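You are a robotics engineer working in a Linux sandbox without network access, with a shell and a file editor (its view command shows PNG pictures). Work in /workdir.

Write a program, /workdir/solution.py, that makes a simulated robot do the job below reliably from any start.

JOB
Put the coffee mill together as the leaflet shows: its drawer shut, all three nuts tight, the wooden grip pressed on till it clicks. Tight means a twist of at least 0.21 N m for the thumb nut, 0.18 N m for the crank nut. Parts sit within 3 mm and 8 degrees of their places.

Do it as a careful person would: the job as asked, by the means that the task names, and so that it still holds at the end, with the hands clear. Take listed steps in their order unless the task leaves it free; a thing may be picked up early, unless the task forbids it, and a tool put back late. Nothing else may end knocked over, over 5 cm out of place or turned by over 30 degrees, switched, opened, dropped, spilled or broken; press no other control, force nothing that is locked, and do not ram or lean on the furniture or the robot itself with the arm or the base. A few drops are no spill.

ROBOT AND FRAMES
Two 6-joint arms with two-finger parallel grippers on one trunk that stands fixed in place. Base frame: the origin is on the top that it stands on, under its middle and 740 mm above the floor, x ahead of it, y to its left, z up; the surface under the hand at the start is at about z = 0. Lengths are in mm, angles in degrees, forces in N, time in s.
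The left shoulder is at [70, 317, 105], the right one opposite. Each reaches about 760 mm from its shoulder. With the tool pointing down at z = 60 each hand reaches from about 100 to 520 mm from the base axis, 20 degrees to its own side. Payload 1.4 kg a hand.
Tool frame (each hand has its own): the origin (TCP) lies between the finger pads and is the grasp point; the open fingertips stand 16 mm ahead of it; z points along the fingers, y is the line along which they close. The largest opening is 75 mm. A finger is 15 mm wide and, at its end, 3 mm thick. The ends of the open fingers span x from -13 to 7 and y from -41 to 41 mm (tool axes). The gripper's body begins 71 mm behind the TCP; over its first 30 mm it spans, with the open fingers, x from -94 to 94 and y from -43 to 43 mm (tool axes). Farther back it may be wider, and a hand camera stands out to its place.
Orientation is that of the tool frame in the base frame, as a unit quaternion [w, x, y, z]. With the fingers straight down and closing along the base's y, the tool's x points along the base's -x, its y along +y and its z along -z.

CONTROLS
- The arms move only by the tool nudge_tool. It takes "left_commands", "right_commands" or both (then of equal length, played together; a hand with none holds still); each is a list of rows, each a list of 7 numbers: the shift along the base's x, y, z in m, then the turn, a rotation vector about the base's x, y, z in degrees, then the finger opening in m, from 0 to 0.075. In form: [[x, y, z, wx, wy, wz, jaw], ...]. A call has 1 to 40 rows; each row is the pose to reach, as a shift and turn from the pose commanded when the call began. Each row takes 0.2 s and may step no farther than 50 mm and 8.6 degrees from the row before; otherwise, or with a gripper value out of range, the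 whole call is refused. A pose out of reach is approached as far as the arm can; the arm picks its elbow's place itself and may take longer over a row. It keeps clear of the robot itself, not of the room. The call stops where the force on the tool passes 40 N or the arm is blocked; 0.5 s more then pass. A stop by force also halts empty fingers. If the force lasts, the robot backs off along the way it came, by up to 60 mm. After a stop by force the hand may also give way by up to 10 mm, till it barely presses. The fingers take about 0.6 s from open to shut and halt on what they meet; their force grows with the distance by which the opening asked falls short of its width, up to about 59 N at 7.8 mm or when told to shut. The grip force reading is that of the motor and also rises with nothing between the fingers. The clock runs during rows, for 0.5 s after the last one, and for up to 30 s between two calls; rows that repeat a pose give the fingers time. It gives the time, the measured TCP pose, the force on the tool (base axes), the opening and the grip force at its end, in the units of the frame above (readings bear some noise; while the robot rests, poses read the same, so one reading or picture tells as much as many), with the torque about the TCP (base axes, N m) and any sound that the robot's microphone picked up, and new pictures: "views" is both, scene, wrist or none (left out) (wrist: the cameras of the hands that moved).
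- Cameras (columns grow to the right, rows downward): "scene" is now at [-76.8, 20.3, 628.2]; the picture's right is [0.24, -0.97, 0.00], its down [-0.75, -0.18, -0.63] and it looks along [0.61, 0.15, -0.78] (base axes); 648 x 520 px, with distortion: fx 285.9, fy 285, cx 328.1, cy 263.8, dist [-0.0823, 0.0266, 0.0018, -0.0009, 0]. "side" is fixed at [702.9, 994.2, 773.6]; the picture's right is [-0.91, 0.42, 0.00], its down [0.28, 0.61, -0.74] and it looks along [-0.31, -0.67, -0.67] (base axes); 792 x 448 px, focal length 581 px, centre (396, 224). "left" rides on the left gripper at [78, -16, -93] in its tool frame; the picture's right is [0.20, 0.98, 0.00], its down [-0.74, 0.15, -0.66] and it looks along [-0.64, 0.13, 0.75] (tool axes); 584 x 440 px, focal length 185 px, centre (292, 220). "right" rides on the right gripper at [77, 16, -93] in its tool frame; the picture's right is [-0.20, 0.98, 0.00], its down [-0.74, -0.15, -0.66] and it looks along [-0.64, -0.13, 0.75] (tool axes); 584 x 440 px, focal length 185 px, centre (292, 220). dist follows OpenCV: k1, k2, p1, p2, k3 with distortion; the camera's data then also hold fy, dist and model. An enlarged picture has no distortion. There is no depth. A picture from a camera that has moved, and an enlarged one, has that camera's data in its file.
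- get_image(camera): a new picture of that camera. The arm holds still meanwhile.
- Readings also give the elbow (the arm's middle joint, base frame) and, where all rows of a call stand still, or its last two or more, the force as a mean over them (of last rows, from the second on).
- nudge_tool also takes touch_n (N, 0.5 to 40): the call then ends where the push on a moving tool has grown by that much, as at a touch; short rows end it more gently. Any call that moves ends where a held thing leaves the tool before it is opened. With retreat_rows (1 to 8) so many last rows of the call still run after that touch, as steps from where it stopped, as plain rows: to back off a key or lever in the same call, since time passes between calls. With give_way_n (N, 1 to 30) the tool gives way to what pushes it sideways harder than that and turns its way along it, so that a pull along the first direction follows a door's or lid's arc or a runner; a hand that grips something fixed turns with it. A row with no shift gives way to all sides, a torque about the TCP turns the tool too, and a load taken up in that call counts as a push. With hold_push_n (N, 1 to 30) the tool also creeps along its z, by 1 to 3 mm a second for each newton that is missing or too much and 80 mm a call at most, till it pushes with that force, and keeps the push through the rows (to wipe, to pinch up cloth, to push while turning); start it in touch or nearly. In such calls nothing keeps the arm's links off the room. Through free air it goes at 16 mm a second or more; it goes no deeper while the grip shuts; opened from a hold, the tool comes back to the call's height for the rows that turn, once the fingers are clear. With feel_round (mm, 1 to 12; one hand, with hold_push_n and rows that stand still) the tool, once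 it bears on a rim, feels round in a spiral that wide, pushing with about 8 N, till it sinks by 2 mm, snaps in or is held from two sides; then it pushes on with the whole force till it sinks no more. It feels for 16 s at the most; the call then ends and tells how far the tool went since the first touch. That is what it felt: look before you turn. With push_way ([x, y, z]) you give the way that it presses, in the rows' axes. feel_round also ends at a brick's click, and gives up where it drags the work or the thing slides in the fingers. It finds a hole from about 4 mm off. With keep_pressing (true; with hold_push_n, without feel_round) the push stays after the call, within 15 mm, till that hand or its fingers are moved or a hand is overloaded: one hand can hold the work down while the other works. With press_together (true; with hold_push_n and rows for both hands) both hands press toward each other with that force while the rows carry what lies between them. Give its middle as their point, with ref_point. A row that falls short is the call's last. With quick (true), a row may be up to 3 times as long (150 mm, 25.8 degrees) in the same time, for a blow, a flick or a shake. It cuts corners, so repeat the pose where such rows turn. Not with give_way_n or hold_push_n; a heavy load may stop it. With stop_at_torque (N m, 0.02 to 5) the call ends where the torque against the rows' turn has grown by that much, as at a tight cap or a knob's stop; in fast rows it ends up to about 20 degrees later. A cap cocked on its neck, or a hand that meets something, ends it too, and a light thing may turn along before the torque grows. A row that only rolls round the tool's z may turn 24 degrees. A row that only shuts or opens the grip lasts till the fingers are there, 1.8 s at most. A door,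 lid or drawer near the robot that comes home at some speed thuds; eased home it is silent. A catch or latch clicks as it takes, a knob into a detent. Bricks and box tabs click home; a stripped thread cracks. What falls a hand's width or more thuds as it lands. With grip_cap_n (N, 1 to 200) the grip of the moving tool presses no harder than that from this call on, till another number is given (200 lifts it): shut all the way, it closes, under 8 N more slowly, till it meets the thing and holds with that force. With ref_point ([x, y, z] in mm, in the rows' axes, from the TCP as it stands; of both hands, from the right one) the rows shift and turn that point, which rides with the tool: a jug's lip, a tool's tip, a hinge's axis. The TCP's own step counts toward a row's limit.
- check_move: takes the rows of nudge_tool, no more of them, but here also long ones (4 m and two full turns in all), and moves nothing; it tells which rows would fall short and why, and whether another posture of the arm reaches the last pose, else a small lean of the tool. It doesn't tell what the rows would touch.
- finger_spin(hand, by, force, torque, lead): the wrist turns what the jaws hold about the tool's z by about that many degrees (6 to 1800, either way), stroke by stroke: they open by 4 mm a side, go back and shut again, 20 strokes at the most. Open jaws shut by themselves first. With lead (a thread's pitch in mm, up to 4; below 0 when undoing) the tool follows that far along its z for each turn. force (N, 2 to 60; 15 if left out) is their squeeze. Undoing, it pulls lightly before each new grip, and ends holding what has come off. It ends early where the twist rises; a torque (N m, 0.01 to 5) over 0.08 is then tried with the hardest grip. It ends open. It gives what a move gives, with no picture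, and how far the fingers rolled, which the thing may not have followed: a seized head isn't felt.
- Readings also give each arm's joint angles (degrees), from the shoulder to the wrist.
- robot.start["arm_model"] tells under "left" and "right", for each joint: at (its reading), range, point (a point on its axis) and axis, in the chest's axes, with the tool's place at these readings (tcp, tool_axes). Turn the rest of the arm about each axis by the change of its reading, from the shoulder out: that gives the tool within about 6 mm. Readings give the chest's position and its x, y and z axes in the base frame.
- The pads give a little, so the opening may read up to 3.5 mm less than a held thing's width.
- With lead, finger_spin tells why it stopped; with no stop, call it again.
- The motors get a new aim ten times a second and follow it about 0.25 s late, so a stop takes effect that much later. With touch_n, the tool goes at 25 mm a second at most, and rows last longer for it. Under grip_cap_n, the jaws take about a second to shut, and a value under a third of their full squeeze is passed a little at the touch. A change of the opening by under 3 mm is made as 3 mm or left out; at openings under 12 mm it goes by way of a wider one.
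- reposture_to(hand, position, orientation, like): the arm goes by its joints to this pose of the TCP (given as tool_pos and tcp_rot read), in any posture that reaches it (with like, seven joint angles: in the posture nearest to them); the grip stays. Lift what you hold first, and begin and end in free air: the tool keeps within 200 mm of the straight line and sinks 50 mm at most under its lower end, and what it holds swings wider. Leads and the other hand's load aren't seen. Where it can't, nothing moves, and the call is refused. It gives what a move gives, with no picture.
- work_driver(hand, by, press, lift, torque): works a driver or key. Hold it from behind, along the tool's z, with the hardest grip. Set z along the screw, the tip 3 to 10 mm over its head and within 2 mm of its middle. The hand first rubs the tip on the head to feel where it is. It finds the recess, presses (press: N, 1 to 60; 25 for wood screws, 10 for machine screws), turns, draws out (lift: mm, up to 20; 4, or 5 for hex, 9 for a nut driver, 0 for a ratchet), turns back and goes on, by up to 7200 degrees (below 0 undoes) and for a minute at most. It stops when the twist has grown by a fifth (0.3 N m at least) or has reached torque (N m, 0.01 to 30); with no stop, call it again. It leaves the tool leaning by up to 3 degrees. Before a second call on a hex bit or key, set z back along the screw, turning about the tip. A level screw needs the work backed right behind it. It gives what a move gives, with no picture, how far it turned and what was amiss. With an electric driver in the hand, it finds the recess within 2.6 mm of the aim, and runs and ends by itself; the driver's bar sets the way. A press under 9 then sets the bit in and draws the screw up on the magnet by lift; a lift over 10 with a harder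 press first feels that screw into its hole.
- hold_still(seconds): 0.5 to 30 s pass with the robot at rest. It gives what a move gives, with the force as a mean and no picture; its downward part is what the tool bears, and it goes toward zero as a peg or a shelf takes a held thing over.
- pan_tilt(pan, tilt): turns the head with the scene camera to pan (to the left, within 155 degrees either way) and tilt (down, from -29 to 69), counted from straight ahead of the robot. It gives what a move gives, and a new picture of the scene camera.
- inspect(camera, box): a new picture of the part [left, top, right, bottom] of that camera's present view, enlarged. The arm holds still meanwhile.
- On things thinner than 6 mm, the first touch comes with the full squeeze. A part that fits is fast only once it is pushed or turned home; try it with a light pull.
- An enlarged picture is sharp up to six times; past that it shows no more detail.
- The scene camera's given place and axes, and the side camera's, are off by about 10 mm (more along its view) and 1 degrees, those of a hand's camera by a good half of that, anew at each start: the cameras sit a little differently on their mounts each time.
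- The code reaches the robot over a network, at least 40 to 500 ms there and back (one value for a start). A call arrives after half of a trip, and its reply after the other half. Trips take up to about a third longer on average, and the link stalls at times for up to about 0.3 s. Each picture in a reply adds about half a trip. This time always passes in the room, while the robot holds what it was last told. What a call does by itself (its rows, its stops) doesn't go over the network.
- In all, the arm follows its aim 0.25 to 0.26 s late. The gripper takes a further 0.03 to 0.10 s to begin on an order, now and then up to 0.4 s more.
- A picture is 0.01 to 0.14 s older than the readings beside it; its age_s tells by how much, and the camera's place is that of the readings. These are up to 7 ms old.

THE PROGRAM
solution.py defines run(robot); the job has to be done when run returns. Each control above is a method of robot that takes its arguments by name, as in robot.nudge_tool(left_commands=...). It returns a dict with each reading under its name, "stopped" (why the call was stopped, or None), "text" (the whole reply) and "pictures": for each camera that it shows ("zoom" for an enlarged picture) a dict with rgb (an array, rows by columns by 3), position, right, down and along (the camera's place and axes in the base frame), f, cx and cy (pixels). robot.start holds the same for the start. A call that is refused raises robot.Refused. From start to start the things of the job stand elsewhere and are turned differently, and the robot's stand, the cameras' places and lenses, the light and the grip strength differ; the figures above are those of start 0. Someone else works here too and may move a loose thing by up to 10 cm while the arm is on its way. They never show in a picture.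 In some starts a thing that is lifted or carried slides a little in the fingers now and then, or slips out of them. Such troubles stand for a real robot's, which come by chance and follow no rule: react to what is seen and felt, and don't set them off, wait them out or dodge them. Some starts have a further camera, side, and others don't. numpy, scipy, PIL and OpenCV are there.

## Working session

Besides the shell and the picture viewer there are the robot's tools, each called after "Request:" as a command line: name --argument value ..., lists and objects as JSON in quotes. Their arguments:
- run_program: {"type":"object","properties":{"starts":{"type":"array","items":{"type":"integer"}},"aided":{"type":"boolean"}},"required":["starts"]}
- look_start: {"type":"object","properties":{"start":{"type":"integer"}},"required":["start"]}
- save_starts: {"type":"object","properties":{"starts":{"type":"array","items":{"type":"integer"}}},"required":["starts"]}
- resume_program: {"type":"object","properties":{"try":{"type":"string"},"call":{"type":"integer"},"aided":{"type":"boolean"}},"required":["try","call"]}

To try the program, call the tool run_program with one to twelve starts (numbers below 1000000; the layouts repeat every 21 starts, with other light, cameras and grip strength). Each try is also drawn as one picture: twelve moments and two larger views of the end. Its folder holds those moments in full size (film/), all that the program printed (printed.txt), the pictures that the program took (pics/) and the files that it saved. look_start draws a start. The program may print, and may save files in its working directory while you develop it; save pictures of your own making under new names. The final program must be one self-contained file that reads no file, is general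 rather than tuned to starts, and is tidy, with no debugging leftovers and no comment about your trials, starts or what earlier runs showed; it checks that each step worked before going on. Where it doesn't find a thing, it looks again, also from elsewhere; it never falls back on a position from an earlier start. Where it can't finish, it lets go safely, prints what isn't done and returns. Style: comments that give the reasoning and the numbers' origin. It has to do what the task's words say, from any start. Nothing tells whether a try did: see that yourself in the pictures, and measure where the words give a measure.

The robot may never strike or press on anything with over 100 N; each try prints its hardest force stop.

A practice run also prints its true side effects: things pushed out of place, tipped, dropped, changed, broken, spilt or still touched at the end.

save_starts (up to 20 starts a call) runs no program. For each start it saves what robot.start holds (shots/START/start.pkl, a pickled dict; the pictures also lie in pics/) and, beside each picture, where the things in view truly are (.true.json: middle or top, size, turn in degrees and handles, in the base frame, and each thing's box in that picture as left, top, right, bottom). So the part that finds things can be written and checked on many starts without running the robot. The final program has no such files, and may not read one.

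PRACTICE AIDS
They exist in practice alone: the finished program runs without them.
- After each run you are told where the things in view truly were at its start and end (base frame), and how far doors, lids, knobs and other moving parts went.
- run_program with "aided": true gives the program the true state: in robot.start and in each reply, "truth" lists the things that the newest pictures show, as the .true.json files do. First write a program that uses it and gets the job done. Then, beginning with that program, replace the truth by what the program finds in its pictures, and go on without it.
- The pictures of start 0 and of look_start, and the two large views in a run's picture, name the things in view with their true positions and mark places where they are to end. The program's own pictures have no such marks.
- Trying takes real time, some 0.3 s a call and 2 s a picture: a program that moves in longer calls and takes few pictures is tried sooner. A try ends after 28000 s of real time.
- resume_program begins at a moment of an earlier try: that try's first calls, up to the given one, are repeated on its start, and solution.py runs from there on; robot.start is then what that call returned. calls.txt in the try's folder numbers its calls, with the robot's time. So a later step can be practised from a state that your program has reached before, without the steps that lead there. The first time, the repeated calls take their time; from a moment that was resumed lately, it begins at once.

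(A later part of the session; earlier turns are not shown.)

Request:
run_program --starts '[168,169,170,171,172,173,174,175,176,177,178,179]' --aided true

```text
start 168: the program ran to its end; ended at 1200 s after 783 calls; force stops 0; side effects: none; picture: runs/046_start168/film.png
truly, at the start (base frame, mm): mill case middle [239.0, 362.0, 55.0], turned 117.0 degrees; grounds drawer middle [466.0, 395.0, 22.0], turned 44.0 degrees; outer burr middle [359.0, 520.0, 11.0], turned 119.0 degrees; steel spindle middle [468.0, 95.0, 81.0], turned -155.0 degrees; thrust washer middle [386.0, -47.0, 4.0], turned -94.0 degrees; cone burr middle [302.0, 76.0, 11.0], turned -43.0 degrees; spindle sleeve middle [301.0, 9.0, 14.0], turned 38.0 degrees; red hopper middle [612.0, 335.0, 29.0], turned -125.0 degrees; hopper cover middle [421.0, 269.0, 8.0], turned 24.0 degrees; notched grind ring middle [402.0, 165.0, 6.0], turned -106.0 degrees; lock ring middle [242.0, -20.0, 4.0], turned 123.0 degrees; crank arm middle [426.0, 609.0, 14.0], turned 11.0 degrees; thumb nut middle [286.0, 165.0, 8.0], turned 51.0 degrees; thumb nut middle [365.0, -146.0, 8.0], turned -68.0 degrees; crank nut middle [131.0, 175.0, 10.0], turned -128.0 degrees; wooden crank grip middle [168.0, 77.0, 13.0], turned 32.0 degrees
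truly, at the end (base frame, mm): mill case middle [360.0, 289.0, 55.0], turned -96.0 degrees; grounds drawer middle [345.0, 291.0, 36.0], turned -97.0 degrees; outer burr middle [368.0, 288.0, 92.0], turned 84.0 degrees; steel spindle middle [367.0, 287.0, 136.0], turned 169.0 degrees; thrust washer middle [367.0, 288.0, 89.0], turned -78.0 degrees; cone burr middle [367.0, 288.0, 104.0], turned -9.0 degrees; spindle sleeve middle [368.0, 287.0, 129.0], turned 97.0 degrees; red hopper middle [368.0, 287.0, 118.0], turned -96.0 degrees; hopper cover middle [368.0, 287.0, 150.0], turned 14.0 degrees; notched grind ring middle [368.0, 287.0, 164.0], turned -146.0 degrees; lock ring middle [367.0, 287.0, 174.0], turned -155.0 degrees; crank arm middle [363.0, 252.0, 191.0], turned -98.0 degrees; thumb nut middle [361.0, 229.0, 102.0], turned 88.0 degrees; thumb nut middle [374.0, 348.0, 102.0], turned -95.0 degrees; crank nut middle [367.0, 286.0, 202.0], turned 56.0 degrees; wooden crank grip middle [357.0, 217.0, 206.0], turned 145.0 degrees
Trouble: the drawer isn't home

start 169: the program ran to its end; ended at 516 s after 374 calls; force stops 0; side effects: none; picture: runs/046_start169/film.png
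truly, at the start (base frame, mm): mill case middle [428.0, 193.0, 55.0], turned -46.0 degrees; grounds drawer middle [436.0, 442.0, 22.0], turned -102.0 degrees; outer burr middle [166.0, 411.0, 11.0], turned 13.0 degrees; steel spindle middle [292.0, 121.0, 81.0], turned -147.0 degrees; thrust washer middle [334.0, -91.0, 4.0], turned -59.0 degrees; cone burr middle [138.0, 272.0, 11.0], turned 168.0 degrees; spindle sleeve middle [335.0, 46.0, 14.0], turned -52.0 degrees; red hopper middle [602.0, 323.0, 29.0], turned 51.0 degrees; hopper cover middle [549.0, 577.0, 8.0], turned 82.0 degrees; notched grind ring middle [220.0, 180.0, 6.0], turned -48.0 degrees; lock ring middle [154.0, 194.0, 4.0], turned 61.0 degrees; crank arm middle [276.0, 363.0, 14.0], turned 82.0 degrees; thumb nut middle [355.0, -50.0, 8.0], turned 131.0 degrees; thumb nut middle [217.0, 34.0, 8.0], turned 117.0 degrees; crank nut middle [449.0, -92.0, 10.0], turned -72.0 degrees; wooden crank grip middle [240.0, 263.0, 13.0], turned -167.0 degrees
truly, at the end (base frame, mm): mill case middle [426.0, 201.0, 55.0], turned -91.0 degrees; grounds drawer middle [411.0, 201.0, 36.0], turned -91.0 degrees; outer burr middle [434.0, 200.0, 92.0], turned -32.0 degrees; steel spindle middle [434.0, 200.0, 136.0], turned -92.0 degrees; thrust washer middle [434.0, 201.0, 89.0], turned 32.0 degrees; cone burr middle [125.0, 325.0, 11.0], turned 167.0 degrees; spindle sleeve middle [335.0, 46.0, 14.0], turned -52.0 degrees; red hopper middle [602.0, 323.0, 29.0], turned 51.0 degrees; hopper cover middle [549.0, 577.0, 8.0], turned 82.0 degrees; notched grind ring middle [151.0, -29.0, 6.0], turned -64.0 degrees; lock ring middle [154.0, 194.0, 4.0], turned 61.0 degrees; crank arm middle [276.0, 363.0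, 14.0], turned 82.0 degrees; thumb nut middle [355.0, -50.0, 8.0], turned 131.0 degrees; thumb nut middle [217.0, 34.0, 8.0], turned 117.0 degrees; crank nut middle [449.0, -92.0, 10.0], turned -72.0 degrees; wooden crank grip middle [386.0, 362.0, 13.0], turned -97.0 degrees
Trouble: the arm would meet the robot
Trouble: the cone burr is out of reach
Trouble: the cone burr is out of reach
Trouble: the cone burr is out of reach
Trouble: the cone burr is out of reach
Trouble: the cone burr is out of reach
Trouble: the cone burr is out of reach
Trouble: the cone burr is out of reach
Trouble: the cone burr is out of reach
Trouble: the cone burr is out of reach
Trouble: the cone burr is out of reach
FAILED the cone burr is out of reach

start 170: the program ran to its end; ended at 1650 s after 891 calls; force stops 0; side effects: none; picture: runs/046_start170/film.png
truly, at the start (base frame, mm): mill case middle [402.0, 71.0, 55.0], turned -177.0 degrees; grounds drawer middle [702.0, 110.0, 22.0], turned -66.0 degrees; outer burr middle [382.0, 298.0, 11.0], turned -168.0 degrees; steel spindle middle [206.0, -1.0, 81.0], turned 143.0 degrees; thrust washer middle [254.0, 171.0, 4.0], turned 23.0 degrees; cone burr middle [246.0, 301.0, 11.0], turned -80.0 degrees; spindle sleeve middle [377.0, -93.0, 14.0], turned 180.0 degrees; red hopper middle [589.0, -25.0, 29.0], turned 150.0 degrees; hopper cover middle [733.0, -40.0, 8.0], turned 177.0 degrees; notched grind ring middle [289.0, -137.0, 6.0], turned -75.0 degrees; lock ring middle [242.0, 79.0, 4.0], turned -148.0 degrees; crank arm middle [498.0, 212.0, 14.0], turned -151.0 degrees; thumb nut middle [97.0, 132.0, 8.0], turned -16.0 degrees; thumb nut middle [393.0, 220.0, 8.0], turned -179.0 degrees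; crank nut middle [162.0, 78.0, 10.0], turned 168.0 degrees; wooden crank grip middle [266.0, -80.0, 13.0], turned -167.0 degrees
truly, at the end (base frame, mm): mill case middle [334.0, 101.0, 55.0], turned -128.0 degrees; grounds drawer middle [324.0, 111.0, 36.0], turned -128.0 degrees; outer burr middle [340.0, 96.0, 92.0], turned 172.0 degrees; steel spindle middle [340.0, 95.0, 136.0], turned 135.0 degrees; thrust washer middle [340.0, 96.0, 89.0], turned -26.0 degrees; spindle sleeve middle [340.0, 95.0, 129.0], turned 175.0 degrees; red hopper middle [341.0, 95.0, 118.0], turned 52.0 degrees; hopper cover middle [340.0, 94.0, 150.0], turned -157.0 degrees; notched grind ring middle [340.0, 94.0, 164.0], turned -31.0 degrees; lock ring middle [340.0, 94.0, 174.0], turned -151.0 degrees; crank arm middle [317.0, 69.0, 191.0], turned -132.0 degrees; thumb nut middle [304.0, 49.0, 102.0], turned -88.0 degrees; thumb nut middle [378.0, 143.0, 102.0], turned 98.0 degrees; crank nut middle [339.0, 94.0, 202.0], turned -7.0 degrees; wooden crank grip middle [293.0, 42.0, 206.0], turned -90.0 degrees; mill leaflet middle [555.0, -227.0, 133.0], turned -177.0 degrees
Trouble: the arm would meet the robot
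Trouble: the arm would meet the robot
Trouble: the arm would meet the robot

start 171: the program ran to its end; ended at 1345 s after 738 calls; force stops 0; side effects: none; picture: runs/046_start171/film.png
truly, at the start (base frame, mm): mill case middle [332.0, 210.0, 55.0], turned -91.0 degrees; grounds drawer middle [231.0, 570.0, 22.0], turned 83.0 degrees; outer burr middle [235.0, 450.0, 11.0], turned -56.0 degrees; steel spindle middle [309.0, 71.0, 81.0], turned -96.0 degrees; thrust washer middle [96.0, 166.0, 4.0], turned 98.0 degrees; cone burr middle [264.0, -6.0, 11.0], turned 172.0 degrees; spindle sleeve middle [217.0, 190.0, 14.0], turned 50.0 degrees; red hopper middle [405.0, 519.0, 29.0], turned -110.0 degrees; hopper cover middle [272.0, 364.0, 8.0], turned 111.0 degrees; notched grind ring middle [608.0, -3.0, 6.0], turned 22.0 degrees; lock ring middle [489.0, 229.0, 4.0], turned 2.0 degrees; crank arm middle [168.0, 246.0, 14.0], turned -84.0 degrees; thumb nut middle [172.0, -71.0, 8.0], turned 6.0 degrees; thumb nut middle [462.0, 355.0, 8.0], turned -34.0 degrees; crank nut middle [191.0, 63.0, 10.0], turned 98.0 degrees; wooden crank grip middle [293.0, -89.0, 13.0], turned 66.0 degrees
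truly, at the end (base frame, mm): mill case middle [331.0, 209.0, 55.0], turned -92.0 degrees; grounds drawer middle [316.0, 211.0, 36.0], turned -92.0 degrees; outer burr middle [339.0, 209.0, 92.0], turned -152.0 degrees; steel spindle middle [339.0, 208.0, 136.0], turned -103.0 degrees; cone burr middle [339.0, 208.0, 104.0], turned -157.0 degrees; spindle sleeve middle [339.0, 209.0, 129.0], turned 45.0 degrees; red hopper middle [340.0, 209.0, 118.0], turned -92.0 degrees; hopper cover middle [339.0, 208.0, 150.0], turned 97.0 degrees; notched grind ring middle [339.0, 208.0, 164.0], turned 23.0 degrees; lock ring middle [339.0, 208.0, 174.0], turned 33.0 degrees; crank arm middle [332.0, 174.0, 191.0], turned -102.0 degrees; thumb nut middle [341.0, 269.0, 102.0], turned 10.0 degrees; thumb nut middle [337.0, 149.0, 102.0], turned -116.0 degrees; crank nut middle [339.0, 207.0, 202.0], turned -83.0 degrees; wooden crank grip middle [325.0, 139.0, 206.0], turned -56.0 degrees; spindle block middle [309.0, 72.0, 13.0], turned -96.0 degrees
Trouble: the arm would meet the robot

start 172: the program ran to its end; ended at 1309 s after 786 calls; force stops 0; side effects: none; picture: runs/046_start172/film.png
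truly, at the start (base frame, mm): mill case middle [394.0, -4.0, 55.0], turned 174.0 degrees; grounds drawer middle [543.0, 97.0, 22.0], turned -179.0 degrees; outer burr middle [582.0, 200.0, 11.0], turned -170.0 degrees; steel spindle middle [205.0, -73.0, 81.0], turned -179.0 degrees; thrust washer middle [286.0, -125.0, 4.0], turned 162.0 degrees; cone burr middle [139.0, -15.0, 11.0], turned 51.0 degrees; spindle sleeve middle [370.0, 109.0, 14.0], turned -57.0 degrees; red hopper middle [594.0, -140.0, 29.0], turned 173.0 degrees; hopper cover middle [731.0, -59.0, 8.0], turned 7.0 degrees; notched grind ring middle [263.0, 11.0, 6.0], turned 91.0 degrees; lock ring middle [170.0, -240.0, 4.0], turned -85.0 degrees; crank arm middle [720.0, 83.0, 14.0], turned 141.0 degrees; thumb nut middle [456.0, 176.0, 8.0], turned 157.0 degrees; thumb nut middle [318.0, 203.0, 8.0], turned 25.0 degrees; crank nut middle [143.0, -103.0, 10.0], turned 87.0 degrees; wooden crank grip middle [279.0, -293.0, 13.0], turned -5.0 degrees
truly, at the end (base frame, mm): mill case middle [404.0, -74.0, 55.0], turned 126.0 degrees; grounds drawer middle [417.0, -65.0, 36.0], turned 126.0 degrees; outer burr middle [398.0, -78.0, 92.0], turned 125.0 degrees; steel spindle middle [397.0, -77.0, 136.0], turned -155.0 degrees; thrust washer middle [397.0, -77.0, 89.0], turned 156.0 degrees; cone burr middle [397.0, -78.0, 104.0], turned -18.0 degrees; spindle sleeve middle [397.0, -78.0, 129.0], turned -83.0 degrees; red hopper middle [397.0, -77.0, 118.0], turned 126.0 degrees; hopper cover middle [397.0, -77.0, 150.0], turned 15.0 degrees; notched grind ring middle [397.0, -77.0, 164.0], turned 83.0 degrees; lock ring middle [397.0, -77.0, 174.0], turned -19.0 degrees; crank arm middle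 [381.0, -46.0, 191.0], turned 117.0 degrees; thumb nut middle [363.0, -30.0, 102.0], turned 105.0 degrees; thumb nut middle [433.0, -127.0, 102.0], turned 6.0 degrees; crank nut middle [397.0, -76.0, 202.0], turned -110.0 degrees; wooden crank grip middle [364.0, -14.0, 206.0], turned 155.0 degrees
Trouble: the fingers missed the crank arm

start 173: the program ran to its end; ended at 1484 s after 776 calls; force stops 0; side effects: none; picture: runs/046_start173/film.png
truly, at the start (base frame, mm): mill case middle [495.0, -50.0, 55.0], turned 180.0 degrees; grounds drawer middle [667.0, 10.0, 22.0], turned 104.0 degrees; outer burr middle [498.0, 63.0, 11.0], turned -177.0 degrees; steel spindle middle [301.0, -45.0, 81.0], turned 177.0 degrees; thrust washer middle [341.0, 225.0, 4.0], turned -130.0 degrees; cone burr middle [305.0, -177.0, 11.0], turned 115.0 degrees; spindle sleeve middle [428.0, 59.0, 14.0], turned 29.0 degrees; red hopper middle [696.0, -147.0, 29.0], turned 172.0 degrees; hopper cover middle [599.0, 160.0, 8.0], turned 115.0 degrees; notched grind ring middle [355.0, 47.0, 6.0], turned 39.0 degrees; lock ring middle [164.0, -46.0, 4.0], turned -69.0 degrees; crank arm middle [461.0, 180.0, 14.0], turned 82.0 degrees; thumb nut middle [176.0, -100.0, 8.0], turned -75.0 degrees; thumb nut middle [417.0, -200.0, 8.0], turned 0.0 degrees; crank nut middle [198.0, 59.0, 10.0], turned 60.0 degrees; wooden crank grip middle [112.0, -168.0, 13.0], turned 125.0 degrees
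truly, at the end (base frame, mm): mill case middle [439.0, -54.0, 55.0], turned 108.0 degrees; grounds drawer middle [453.0, -49.0, 36.0], turned 109.0 degrees; outer burr middle [431.0, -56.0, 92.0], turned 108.0 degrees; steel spindle middle [430.0, -55.0, 136.0], turned 105.0 degrees; thrust washer middle [431.0, -56.0, 89.0], turned -161.0 degrees; cone burr middle [431.0, -55.0, 104.0], turned 128.0 degrees; spindle sleeve middle [431.0, -55.0, 129.0], turned 1.0 degrees; red hopper middle [431.0, -55.0, 118.0], turned -73.0 degrees; hopper cover middle [430.0, -55.0, 150.0], turned 83.0 degrees; notched grind ring middle [430.0, -55.0, 164.0], turned 39.0 degrees; lock ring middle [430.0, -55.0, 174.0], turned -38.0 degrees; crank arm middle [421.0, -22.0, 191.0], turned 106.0 degrees; thumb nut middle [413.0, 1.0, 102.0], turned -62.0 degrees; thumb nut middle [450.0, -113.0, 102.0], turned 19.0 degrees; crank nut middle [430.0, -54.0, 202.0], turned 178.0 degrees; wooden crank grip middle [411.0, 13.0, 206.0], turned 124.0 degrees
Trouble: the arm would meet the robot

start 174: the program ran to its end; ended at 1757 s after 985 calls; force stops 0; side effects: none; picture: runs/046_start174/film.png
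truly, at the start (base frame, mm): mill case middle [428.0, -22.0, 55.0], turned 177.0 degrees; grounds drawer middle [463.0, 232.0, 22.0], turned 59.0 degrees; outer burr middle [742.0, 110.0, 11.0], turned 2.0 degrees; steel spindle middle [251.0, 39.0, 81.0], turned -151.0 degrees; thrust washer middle [238.0, -110.0, 4.0], turned -134.0 degrees; cone burr middle [154.0, 236.0, 11.0], turned 154.0 degrees; spindle sleeve middle [289.0, -101.0, 14.0], turned 100.0 degrees; red hopper middle [654.0, -111.0, 29.0], turned -157.0 degrees; hopper cover middle [581.0, 1.0, 8.0], turned 88.0 degrees; notched grind ring middle [283.0, 125.0, 6.0], turned -68.0 degrees; lock ring middle [70.0, -84.0, 4.0], turned -102.0 degrees; crank arm middle [614.0, 226.0, 14.0], turned -162.0 degrees; thumb nut middle [435.0, 104.0, 8.0], turned 13.0 degrees; thumb nut middle [307.0, 195.0, 8.0], turned 133.0 degrees; crank nut middle [568.0, 85.0, 10.0], turned 163.0 degrees; wooden crank grip middle [139.0, -51.0, 13.0], turned 65.0 degrees
truly, at the end (base frame, mm): mill case middle [373.0, -93.0, 55.0], turned 130.0 degrees; grounds drawer middle [385.0, -84.0, 36.0], turned 130.0 degrees; outer burr middle [366.0, -98.0, 92.0], turned -49.0 degrees; steel spindle middle [366.0, -97.0, 136.0], turned -147.0 degrees; thrust washer middle [366.0, -98.0, 89.0], turned -146.0 degrees; cone burr middle [367.0, -98.0, 104.0], turned 53.0 degrees; spindle sleeve middle [367.0, -97.0, 129.0], turned 112.0 degrees; red hopper middle [366.0, -97.0, 118.0], turned -51.0 degrees; hopper cover middle [366.0, -96.0, 150.0], turned 62.0 degrees; notched grind ring middle [366.0, -96.0, 164.0], turned -82.0 degrees; lock ring middle [366.0, -96.0, 174.0], turned 159.0 degrees; crank arm middle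 [347.0, -68.0, 191.0], turned 124.0 degrees; thumb nut middle [328.0, -52.0, 102.0], turned -25.0 degrees; thumb nut middle [405.0, -144.0, 102.0], turned 117.0 degrees; crank nut middle [366.0, -96.0, 202.0], turned -75.0 degrees; wooden crank grip middle [327.0, -38.0, 206.0], turned 131.0 degrees
Trouble: the crank nut has been moved
Trouble: stopped in row 6 (right hand): the held thing left the tool; the commanded pose is now the measured one

start 175: the program ran to its end; ended at 1651 s after 819 calls; force stops 0; side effects: none; picture: runs/046_start175/film.png
truly, at the start (base frame, mm): mill case middle [395.0, 175.0, 55.0], turned -140.0 degrees; grounds drawer middle [643.0, 490.0, 22.0], turned 24.0 degrees; outer burr middle [370.0, 315.0, 11.0], turned -133.0 degrees; steel spindle middle [317.0, 53.0, 81.0], turned -150.0 degrees; thrust washer middle [271.0, 246.0, 4.0], turned -33.0 degrees; cone burr middle [506.0, 77.0, 11.0], turned -84.0 degrees; spindle sleeve middle [202.0, 64.0, 14.0], turned -77.0 degrees; red hopper middle [537.0, 348.0, 29.0], turned -162.0 degrees; hopper cover middle [375.0, 437.0, 8.0], turned -72.0 degrees; notched grind ring middle [165.0, -76.0, 6.0], turned -120.0 degrees; lock ring middle [297.0, -57.0, 4.0], turned -68.0 degrees; crank arm middle [194.0, 274.0, 14.0], turned 57.0 degrees; thumb nut middle [429.0, -144.0, 8.0], turned 15.0 degrees; thumb nut middle [276.0, 357.0, 8.0], turned 168.0 degrees; crank nut middle [181.0, 142.0, 10.0], turned -148.0 degrees; wooden crank grip middle [442.0, 54.0, 13.0], turned 138.0 degrees
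truly, at the end (base frame, mm): mill case middle [395.0, 166.0, 55.0], turned -119.0 degrees; grounds drawer middle [382.0, 173.0, 36.0], turned -120.0 degrees; outer burr middle [401.0, 162.0, 92.0], turned -120.0 degrees; steel spindle middle [402.0, 161.0, 136.0], turned -122.0 degrees; thrust washer middle [403.0, 161.0, 89.0], turned -5.0 degrees; cone burr middle [401.0, 161.0, 104.0], turned -132.0 degrees; spindle sleeve middle [401.0, 162.0, 129.0], turned -39.0 degrees; red hopper middle [403.0, 162.0, 118.0], turned -119.0 degrees; hopper cover middle [402.0, 161.0, 150.0], turned -102.0 degrees; notched grind ring middle [402.0, 161.0, 164.0], turned -60.0 degrees; lock ring middle [402.0, 161.0, 174.0], turned -30.0 degrees; crank arm middle [385.0, 131.0, 191.0], turned -120.0 degrees; thumb nut middle [431.0, 214.0, 102.0], turned -23.0 degrees; thumb nut middle [372.0, 110.0, 102.0], turned 142.0 degrees; crank nut middle [402.0, 161.0, 202.0], turned -62.0 degrees; wooden crank grip middle [367.0, 100.0, 206.0], turned 165.0 degrees

start 176: the program ran to its end; ended at 1306 s after 759 calls; force stops 0; side effects: none; picture: runs/046_start176/film.png
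truly, at the start (base frame, mm): mill case middle [365.0, 121.0, 55.0], turned 21.0 degrees; grounds drawer middle [501.0, 230.0, 22.0], turned -141.0 degrees; outer burr middle [488.0, 360.0, 11.0], turned -44.0 degrees; steel spindle middle [332.0, -49.0, 81.0], turned -135.0 degrees; thrust washer middle [335.0, 314.0, 4.0], turned -102.0 degrees; cone burr middle [197.0, 152.0, 11.0], turned -93.0 degrees; spindle sleeve middle [239.0, 182.0, 14.0], turned 39.0 degrees; red hopper middle [592.0, 80.0, 29.0], turned -118.0 degrees; hopper cover middle [270.0, 344.0, 8.0], turned 142.0 degrees; notched grind ring middle [251.0, -89.0, 6.0], turned 0.0 degrees; lock ring middle [183.0, -191.0, 4.0], turned 46.0 degrees; crank arm middle [447.0, 437.0, 14.0], turned -83.0 degrees; thumb nut middle [353.0, -132.0, 8.0], turned 39.0 degrees; thumb nut middle [414.0, -90.0, 8.0], turned 34.0 degrees; crank nut middle [117.0, 15.0, 10.0], turned 167.0 degrees; wooden crank grip middle [508.0, -10.0, 13.0], turned 90.0 degrees
truly, at the end (base frame, mm): mill case middle [306.0, 92.0, 55.0], turned 45.0 degrees; grounds drawer middle [316.0, 82.0, 36.0], turned 45.0 degrees; outer burr middle [300.0, 98.0, 92.0], turned -76.0 degrees; steel spindle middle [301.0, 98.0, 136.0], turned -138.0 degrees; thrust washer middle [300.0, 98.0, 89.0], turned -153.0 degrees; cone burr middle [300.0, 97.0, 104.0], turned -147.0 degrees; spindle sleeve middle [301.0, 99.0, 129.0], turned 85.0 degrees; red hopper middle [301.0, 97.0, 118.0], turned -135.0 degrees; hopper cover middle [301.0, 98.0, 150.0], turned 122.0 degrees; notched grind ring middle [301.0, 98.0, 164.0], turned 11.0 degrees; lock ring middle [302.0, 98.0, 174.0], turned 90.0 degrees; crank arm middle [325.0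, 124.0, 191.0], turned 47.0 degrees; thumb nut middle [257.0, 55.0, 102.0], turned 48.0 degrees; thumb nut middle [343.0, 140.0, 102.0], turned 26.0 degrees; crank nut middle [302.0, 99.0, 202.0], turned -150.0 degrees; wooden crank grip middle [350.0, 150.0, 206.0], turned 140.0 degrees

start 177: the program ran to its end; ended at 1354 s after 772 calls; force stops 0; side effects: none; picture: runs/046_start177/film.png
truly, at the start (base frame, mm): mill case middle [344.0, 211.0, 55.0], turned -92.0 degrees; grounds drawer middle [435.0, 556.0, 22.0], turned 119.0 degrees; outer burr middle [286.0, 517.0, 11.0], turned 43.0 degrees; steel spindle middle [323.0, 60.0, 81.0], turned -59.0 degrees; thrust washer middle [384.0, -198.0, 4.0], turned -103.0 degrees; cone burr middle [180.0, 214.0, 11.0], turned 69.0 degrees; spindle sleeve middle [521.0, -182.0, 14.0], turned 24.0 degrees; red hopper middle [374.0, 386.0, 29.0], turned -91.0 degrees; hopper cover middle [477.0, 213.0, 8.0], turned 173.0 degrees; notched grind ring middle [247.0, -57.0, 6.0], turned 13.0 degrees; lock ring middle [149.0, -15.0, 4.0], turned -77.0 degrees; crank arm middle [199.0, 408.0, 14.0], turned 151.0 degrees; thumb nut middle [406.0, -118.0, 8.0], turned -20.0 degrees; thumb nut middle [209.0, 37.0, 8.0], turned 120.0 degrees; crank nut middle [184.0, 114.0, 10.0], turned 58.0 degrees; wooden crank grip middle [492.0, 83.0, 13.0], turned 141.0 degrees
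truly, at the end (base frame, mm): mill case middle [344.0, 211.0, 55.0], turned -93.0 degrees; grounds drawer middle [329.0, 212.0, 36.0], turned -93.0 degrees; outer burr middle [352.0, 210.0, 92.0], turned -32.0 degrees; steel spindle middle [352.0, 209.0, 136.0], turned -17.0 degrees; cone burr middle [352.0, 209.0, 104.0], turned 102.0 degrees; spindle sleeve middle [352.0, 209.0, 129.0], turned 67.0 degrees; red hopper middle [353.0, 209.0, 118.0], turned -93.0 degrees; hopper cover middle [352.0, 208.0, 150.0], turned -112.0 degrees; notched grind ring middle [352.0, 208.0, 164.0], turned 43.0 degrees; lock ring middle [352.0, 209.0, 174.0], turned -17.0 degrees; crank arm middle [343.0, 175.0, 191.0], turned -104.0 degrees; thumb nut middle [349.0, 150.0, 102.0], turned -11.0 degrees; thumb nut middle [355.0, 270.0, 102.0], turned 108.0 degrees; crank nut middle [352.0, 208.0, 202.0], turned -82.0 degrees; wooden crank grip middle [335.0, 140.0, 206.0], turned -160.0 degrees; spindle block middle [322.0, 61.0, 13.0], turned -59.0 degrees
Trouble: stopped in row 16 (left hand): the held thing left the tool; the commanded pose is now the measured one

start 178: the program ran to its end; ended at 599 s after 331 calls; force stops 0; side effects: none; picture: runs/046_start178/film.png
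truly, at the start (base frame, mm): mill case middle [331.0, 238.0, 55.0], turned -151.0 degrees; grounds drawer middle [452.0, 366.0, 22.0], turned -120.0 degrees; outer burr middle [374.0, 457.0, 11.0], turned -118.0 degrees; steel spindle middle [327.0, 37.0, 81.0], turned -131.0 degrees; thrust washer middle [34.0, 183.0, 4.0], turned 69.0 degrees; cone burr middle [249.0, 115.0, 11.0], turned 30.0 degrees; spindle sleeve middle [194.0, 55.0, 14.0], turned 26.0 degrees; red hopper middle [567.0, 468.0, 29.0], turned -128.0 degrees; hopper cover middle [630.0, 394.0, 8.0], turned -103.0 degrees; notched grind ring middle [289.0, -111.0, 6.0], turned -103.0 degrees; lock ring middle [238.0, -34.0, 4.0], turned -98.0 degrees; crank arm middle [458.0, 521.0, 14.0], turned 48.0 degrees; thumb nut middle [214.0, 158.0, 8.0], turned -53.0 degrees; thumb nut middle [100.0, -46.0, 8.0], turned 7.0 degrees; crank nut middle [132.0, 24.0, 10.0], turned 110.0 degrees; wooden crank grip middle [216.0, 318.0, 13.0], turned -49.0 degrees
truly, at the end (base frame, mm): mill case middle [331.0, 238.0, 55.0], turned -151.0 degrees; grounds drawer middle [324.0, 251.0, 36.0], turned -151.0 degrees; outer burr middle [335.0, 232.0, 92.0], turned -151.0 degrees; steel spindle middle [335.0, 231.0, 136.0], turned -63.0 degrees; thrust washer middle [34.0, 166.0, 4.0], turned 80.0 degrees; cone burr middle [249.0, 115.0, 11.0], turned 30.0 degrees; spindle sleeve middle [194.0, 55.0, 14.0], turned 26.0 degrees; red hopper middle [567.0, 468.0, 29.0], turned -128.0 degrees; hopper cover middle [630.0, 394.0, 8.0], turned -103.0 degrees; notched grind ring middle [289.0, -111.0, 6.0], turned -103.0 degrees; lock ring middle [238.0, -34.0, 4.0], turned -98.0 degrees; crank arm middle [458.0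, 521.0, 14.0], turned 48.0 degrees; thumb nut middle [214.0, 158.0, 8.0], turned -53.0 degrees; thumb nut middle [100.0, -46.0, 8.0], turned 7.0 degrees; crank nut middle [132.0, 24.0, 10.0], turned 110.0 degrees; wooden crank grip middle [214.0, 317.0, 13.0], turned -117.0 degrees
Trouble: the arm would meet the robot
Trouble: the arm would meet the robot
Trouble: the arm would meet the robot
Trouble: the arm would meet the robot
Trouble: the arm would meet the robot
Trouble: the arm would meet the robot
Trouble: the arm would meet the robot
Trouble: the arm would meet the robot
Trouble: the arm would meet the robot
Trouble: the arm would meet the robot
Trouble: the arm would meet the robot
Trouble: the arm would meet the robot
FAILED the arm would meet the robot

start 179: the program ran to its end; ended at 1225 s after 766 calls; force stops 0; side effects: none; picture: runs/046_start179/film.png
truly, at the start (base frame, mm): mill case middle [457.0, 186.0, 55.0], turned -133.0 degrees; grounds drawer middle [521.0, 329.0, 22.0], turned -143.0 degrees; outer burr middle [394.0, 384.0, 11.0], turned -122.0 degrees; steel spindle middle [495.0, 42.0, 81.0], turned -139.0 degrees; thrust washer middle [210.0, 245.0, 4.0], turned -125.0 degrees; cone burr middle [307.0, -2.0, 11.0], turned 173.0 degrees; spindle sleeve middle [477.0, -92.0, 14.0], turned 155.0 degrees; red hopper middle [658.0, 269.0, 29.0], turned -136.0 degrees; hopper cover middle [567.0, 428.0, 8.0], turned 98.0 degrees; notched grind ring middle [240.0, -82.0, 6.0], turned -40.0 degrees; lock ring middle [240.0, 79.0, 4.0], turned 143.0 degrees; crank arm middle [291.0, 154.0, 14.0], turned 113.0 degrees; thumb nut middle [306.0, -190.0, 8.0], turned 70.0 degrees; thumb nut middle [603.0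, 141.0, 8.0], turned 142.0 degrees; crank nut middle [357.0, 66.0, 10.0], turned -162.0 degrees; wooden crank grip middle [136.0, 8.0, 13.0], turned -175.0 degrees
truly, at the end (base frame, mm): mill case middle [394.0, 241.0, 55.0], turned -82.0 degrees; grounds drawer middle [380.0, 239.0, 36.0], turned -82.0 degrees; outer burr middle [402.0, 242.0, 92.0], turned -142.0 degrees; steel spindle middle [403.0, 241.0, 136.0], turned -91.0 degrees; thrust washer middle [402.0, 242.0, 89.0], turned 172.0 degrees; cone burr middle [403.0, 241.0, 104.0], turned -160.0 degrees; spindle sleeve middle [403.0, 241.0, 129.0], turned -176.0 degrees; red hopper middle [403.0, 242.0, 118.0], turned -83.0 degrees; hopper cover middle [403.0, 241.0, 150.0], turned 66.0 degrees; notched grind ring middle [403.0, 241.0, 164.0], turned 18.0 degrees; lock ring middle [403.0, 241.0, 174.0], turned 173.0 degrees; crank arm middle [404.0, 206.0, 191.0], turned -88.0 degrees; thumb nut middle [394.0, 301.0, 102.0], turned 67.0 degrees; thumb nut middle [410.0, 182.0, 102.0], turned 156.0 degrees; crank nut middle [403.0, 240.0, 202.0], turned 4.0 degrees; wooden crank grip middle [405.0, 170.0, 206.0], turned 167.0 degrees
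```

```bash
cd /workdir; for s in 168 169 170 171 172 173 174 175 176 177 178 179; do echo $s $(grep -h "FINISHED" runs/046_start$s/log.txt); done; ./lg 046_start169 "STEP 7" | cut -c1-230 | head -40; ./lg 046_start178 "STEP 7" | cut -c1-260 | head -70
```

```text
168 FINISHED #783 1200s rss 189 cpu 64 real 2688
169 FINISHED #374 516s rss 241 cpu 82 real 782
170 FINISHED #891 1650s rss 211 cpu 84 real 3407
171 FINISHED #738 1344s rss 235 cpu 72 real 2811
172 FINISHED #786 1309s rss 192 cpu 74 real 2949
173 FINISHED #776 1484s rss 213 cpu 74 real 3113
174 FINISHED #985 1756s rss 196 cpu 79 real 3570
175 FINISHED #819 1650s rss 218 cpu 62 real 3670
176 FINISHED #759 1306s rss 187 cpu 74 real 3129
177 FINISHED #772 1354s rss 273 cpu 82 real 3075
178 FINISHED #331 598s rss 195 cpu 310 real 998
179 FINISHED #766 1225s rss 191 cpu 71 real 2934
STEP 7 put the thrust washer on #240 313s cpu 46 real 506
 > take_thing #244 313s cpu 47 thrust washer way(left lean 35 w19 score 18 extra blk [])
 sight_loose v122 #246 thrust washer left => fit(0.80 n396 s2.4 [-4.2 -1. 1.5 -0.4 0.1 -0.5]) 
 sight_held v123 #251 left => fit(0.52 n259 s0.9 [ 0.1 -0. -0.4 -2.2 0.9 0.1]) 
 sight_held v124 #253 left => fit(0.64 n259 s0.5 [-0.1 -0.1 -0. 0. -0. 0.1]) 
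 > feel_in #254 333s cpu 49 left
 sight_seated v126 #263 thrust washer left 1.0 1.0 2.0 1.0 1.0 2.0 => fit(0.71 n231 s0.6 [ 0.1 -0.4 -0.5 -0.4 0.2 -0.3]) TRUE [-0.1 -0. 85. ] yaw 123 tilt 0
STEP 8 put the cone burr on #264 349s cpu 49 real 563
 > clear #267 349s cpu 51 way(right lean 47 w24 score -38 extra blk ['grind ring']) None 0.0
 > take_thing #267 349s cpu 51 grind ring way(left lean 0 w37 score 20 extra blk [])
 sight_loose v130 #269 grind ring left => fit(0.53 n653 s1.8 [-3.2 0.6 1.2 -0. -0.1 5.1]) 
 sight_held v131 #274 left => fit(0.47 n355 s0.7 [-0. -0. -0.2 -0.5 0.3 0.5]) 
 > put_down #274 363s cpu 52 way(left lean 0 w37 score 19 extra blk [])
 sight_held v132 #276 left => fit(0.48 n357 s0.4 [ 0. -0. -0.1 0.1 0.1 0.5]) 
 sink #279 False [ 235.1 -279.3 5.4] -> [ 235.1 -279.7 2.2] short 1.7 F [0.4, -5.7, 7.2]
 > take_thing #281 374s cpu 54 cone burr way(right lean 47 w24 score -18 extra blk [])
 !! #285 386s nudge_tool None ['right hand out of reach, approached as far as the arm can: row 29 (row 29: the arm would meet the other arm; short by 22.0 mm and 0.0 degr
 TROUBLE #286 388s the arm would meet the robot ['fit', 'put_on', 'fetch', 'shift', 'w', 'take_thing', 'approach', 'travel', 'follow', 'glide', 'play']
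 > take_thing #290 389s cpu 56 cone burr way(right lean 48 w24 score -19 extra blk [])
 TROUBLE #292 389s the arm would meet the robot ['fit', 'put_on', 'fetch', 'shift', 'w', 'take_thing', 'begin']
 > rake #292 389s cpu 58 cone burr way(left lean 50 w0 score 2 extra blk [])
 TROUBLE #296 399s the arm would meet the robot ['fit', 'put_on', 'fetch', 'shift', 'w', 'rake', 'begin']
 > rake #296 399s cpu 60 cone burr way(right lean 50 w0 score -0 extra blk [])
 sight_loose v135 #302 cone burr right => fit(0.77 n408 s3.2 [-2.6 2.2 4.1 1.7 -0.5 1.6]) 
 sight_loose v136 #310 cone burr right => fit(0.82 n395 s4.1 [-11.8 12.2 3.7 2. -0.8 -9.6]) 
 > clear #310 419s cpu 62 way(right lean 50 w0 score -30 extra blk ['wooden grip']) None 0.0
 > take_thing #310 419s cpu 62 wooden grip way(left lean 85 w24 score 19 extra blk [])
 sight_loose v137 #314 wooden grip left => fit(0.65 n588 s2.6 [-2.8 0.7 1.2 0.2 -0.6 0.4]) 
 sight_held v138 #319 left => fit(0.68 n520 s0.9 [-0.1 0.1 -0.7 -0.3 0.9 -0.2]) 
 > put_down #319 437s cpu 63 way(left lean 85 w24 score 20 extra blk [])
 sight_held v139 #321 left => fit(0.66 n522 s0.4 [-0. -0. -0. 0. -0.1 -0. ]) 
 > rake #325 448s cpu 66 cone burr way(right lean 50 w0 score -10 extra blk [])
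 sight_loose v140 #332 cone burr right => fit(0.84 n404 s3.3 [-4.4 -1.3 0.8 1.8 -0.2 -0.5]) 
 sight_loose v141 #340 cone burr right => fit(0.84 n367 s3.6 [-16.4 -0.5 2.1 1.9 -0.2 -1.4]) 
 TROUBLE #340 470s the cone burr is out of reach ['fit', 'put_on', 'fetch', 'shift']
 TROUBLE #343 474s the cone burr is out of reach ['fit', 'put_on', 'fetch', 'shift']
 TROUBLE #346 478s the cone burr is out of reach ['fit', 'put_on', 'fetch', 'shift']
 TROUBLE #349 481s the cone burr is out of reach ['fit', 'put_on', 'fetch', 'shift']
 TROUBLE #352 485s the cone burr is out of reach ['fit', 'put_on', 'fetch', 'shift']
 TROUBLE #355 488s the cone burr is out of reach ['fit', 'put_on', 'fetch', 'shift']
STEP 7 put the thrust washer on #154 211s cpu 25 real 333
 > take_thing #156 211s cpu 26 thrust washer way(left lean 20 w19 score -0 extra blk [])
 TROUBLE #157 211s the arm would meet the robot ['fit', 'put_on', 'fetch', 'shift', 'w', 'take_thing', 'begin']
 > take_thing #157 211s cpu 26 thrust washer way(right lean 47 w19 score -3 extra blk [])
 TROUBLE #159 216s the arm would meet the robot ['fit', 'put_on', 'fetch', 'shift', 'w', 'take_thing', 'begin']
 > take_thing #159 216s cpu 29 thrust washer way(left lean 0 w19 score 2 extra blk [])
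 TROUBLE #160 216s the arm would meet the robot ['fit', 'put_on', 'fetch', 'shift', 'w', 'take_thing', 'begin']
 > take_thing #160 216s cpu 32 thrust washer way(left lean 16 w19 score 1 extra blk [])
 TROUBLE #161 216s the arm would meet the robot ['fit', 'put_on', 'fetch', 'shift', 'w', 'take_thing', 'begin']
 > take_thing #161 216s cpu 35 thrust washer way(right lean 42 w19 score 0 extra blk [])
 TROUBLE #162 216s the arm would meet the robot ['fit', 'put_on', 'fetch', 'shift', 'w', 'take_thing', 'begin']
 > take_thing #162 216s cpu 38 thrust washer way(left lean 8 w19 score 2 extra blk [])
 TROUBLE #163 216s the arm would meet the robot ['fit', 'put_on', 'fetch', 'shift', 'w', 'take_thing', 'begin']
 > take_thing #163 216s cpu 41 thrust washer way(left lean 9 w19 score -1 extra blk [])
 TROUBLE #164 216s the arm would meet the robot ['fit', 'put_on', 'fetch', 'shift', 'w', 'take_thing', 'begin']
 > take_thing #164 216s cpu 44 thrust washer way(right lean 41 w19 score -2 extra blk [])
 TROUBLE #165 216s the arm would meet the robot ['fit', 'put_on', 'fetch', 'shift', 'w', 'take_thing', 'begin']
 > take_thing #165 216s cpu 47 thrust washer way(left lean 8 w19 score -0 extra blk [])
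 TROUBLE #166 216s the arm would meet the robot ['fit', 'put_on', 'fetch', 'shift', 'w', 'take_thing', 'begin']
 > take_thing #166 216s cpu 50 thrust washer way(right lean 42 w19 score -3 extra blk [])
 TROUBLE #167 216s the arm would meet the robot ['fit', 'put_on', 'fetch', 'shift', 'w', 'take_thing', 'begin']
 > take_thing #167 216s cpu 53 thrust washer way(left lean 23 w19 score -3 extra blk [])
 TROUBLE #168 216s the arm would meet the robot ['fit', 'put_on', 'fetch', 'shift', 'w', 'take_thing', 'begin']
 > take_thing #168 216s cpu 56 thrust washer way(left lean 8 w19 score -1 extra blk [])
 TROUBLE #169 216s the arm would meet the robot ['fit', 'put_on', 'fetch', 'shift', 'w', 'take_thing', 'begin']
 > take_thing #169 216s cpu 58 thrust washer way(left lean 20 w19 score -2 extra blk [])
 TROUBLE #170 216s the arm would meet the robot ['fit', 'put_on', 'fetch', 'shift', 'w', 'take_thing', 'begin']
 > take_thing #170 216s cpu 61 thrust washer way(left lean 27 w19 score -3 extra blk [])
 TROUBLE #171 216s the arm would meet the robot ['fit', 'put_on', 'fetch', 'shift', 'w', 'take_thing', 'begin']
 > take_thing #171 216s cpu 64 thrust washer way(left lean 29 w19 score -4 extra blk [])
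 TROUBLE #172 216s the arm would meet the robot ['fit', 'put_on', 'fetch', 'shift', 'w', 'take_thing', 'begin']
 > take_thing #172 216s cpu 68 thrust washer way(left lean 15 w19 score -1 extra blk [])
 TROUBLE #173 216s the arm would meet the robot ['fit', 'put_on', 'fetch', 'shift', 'w', 'take_thing', 'begin']
 > take_thing #173 216s cpu 71 thrust washer way(left lean 15 w19 score -2 extra blk [])
 TROUBLE #174 216s the arm would meet the robot ['fit', 'put_on', 'fetch', 'shift', 'w', 'take_thing', 'begin']
 > take_thing #174 216s cpu 74 thrust washer way(left lean 16 w19 score -7 extra blk [])
 TROUBLE #175 216s the arm would meet the robot ['fit', 'put_on', 'fetch', 'shift', 'w', 'take_thing', 'begin']
 > take_thing #176 216s cpu 78 thrust washer way(left lean 33 w19 score -5 extra blk [])
 TROUBLE #177 216s the arm would meet the robot ['fit', 'put_on', 'fetch', 'shift', 'w', 'take_thing', 'begin']
 > take_thing #178 216s cpu 81 thrust washer way(left lean 33 w19 score -4 extra blk [])
 TROUBLE #180 216s the arm would meet the robot ['fit', 'put_on', 'fetch', 'shift', 'w', 'take_thing', 'begin']
 > take_thing #180 216s cpu 85 thrust washer way(left lean 27 w19 score -13 extra blk [])
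 TROUBLE #181 216s the arm would meet the robot ['fit', 'put_on', 'fetch', 'shift', 'w', 'take_thing', 'begin']
 > rake #181 216s cpu 90 thrust washer way(left lean 10 w0 score 13 extra blk [])
 TROUBLE #182 216s the arm would meet the robot ['fit', 'put_on', 'fetch', 'shift', 'w', 'rake', 'begin']
 > rake #182 216s cpu 94 thrust washer way(right lean 50 w0 score 13 extra blk [])
 TROUBLE #183 216s the arm would meet the robot ['fit', 'put_on', 'fetch', 'shift', 'w', 'rake', 'begin']
 > rake #183 216s cpu 99 thrust washer way(left lean 30 w0 score 13 extra blk [])
 TROUBLE #184 216s the arm would meet the robot ['fit', 'put_on', 'fetch', 'shift', 'w', 'rake', 'begin']
 > rake #184 216s cpu 104 thrust washer way(right lean 30 w0 score 12 extra blk [])
 TROUBLE #185 216s the arm would meet the robot ['fit', 'put_on', 'fetch', 'shift', 'w', 'rake', 'begin']
 > rake #185 216s cpu 109 thrust washer way(left lean 10 w0 score 12 extra blk [])
 TROUBLE #186 216s the arm would meet the robot ['fit', 'put_on', 'fetch', 'shift', 'w', 'rake', 'begin']
 > rake #186 216s cpu 114 thrust washer way(left lean 10 w0 score 12 extra blk [])
 TROUBLE #187 216s the arm would meet the robot ['fit', 'put_on', 'fetch', 'shift', 'w', 'rake', 'begin']
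 > rake #187 216s cpu 120 thrust washer way(left lean 10 w0 score 11 extra blk [])
 TROUBLE #188 216s the arm would meet the robot ['fit', 'put_on', 'fetch', 'shift', 'w', 'rake', 'begin']
 > rake #188 216s cpu 125 thrust washer way(left lean 10 w0 score 11 extra blk [])
 TROUBLE #189 216s the arm would meet the robot ['fit', 'put_on', 'fetch', 'shift', 'w', 'rake', 'begin']
 > rake #189 216s cpu 130 thrust washer way(left lean 30 w0 score 10 extra blk [])
 TROUBLE #190 216s the arm would meet the robot ['fit', 'put_on', 'fetch', 'shift', 'w', 'rake', 'begin']
 > rake #190 216s cpu 135 thrust washer way(left lean 10 w0 score 10 extra blk [])
 TROUBLE #191 216s the arm would meet the robot ['fit', 'put_on', 'fetch', 'shift', 'w', 'rake', 'begin']
 > rake #191 216s cpu 140 thrust washer way(left lean 30 w0 score 9 extra blk [])
 TROUBLE #192 216s the arm would meet the robot ['fit', 'put_on', 'fetch', 'shift', 'w', 'rake', 'begin']
 > rake #192 216s cpu 145 thrust washer way(left lean 30 w0 score 9 extra blk [])
 TROUBLE #193 216s the arm would meet the robot ['fit', 'put_on', 'fetch', 'shift', 'w', 'rake', 'begin']
 > rake #193 216s cpu 150 thrust washer way(left lean 10 w0 score 8 extra blk [])
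 TROUBLE #194 216s the arm would meet the robot ['fit', 'put_on', 'fetch', 'shift', 'w', 'rake', 'begin']
 > rake #194 216s cpu 155 thrust washer way(left lean 10 w0 score 7 extra blk [])
```

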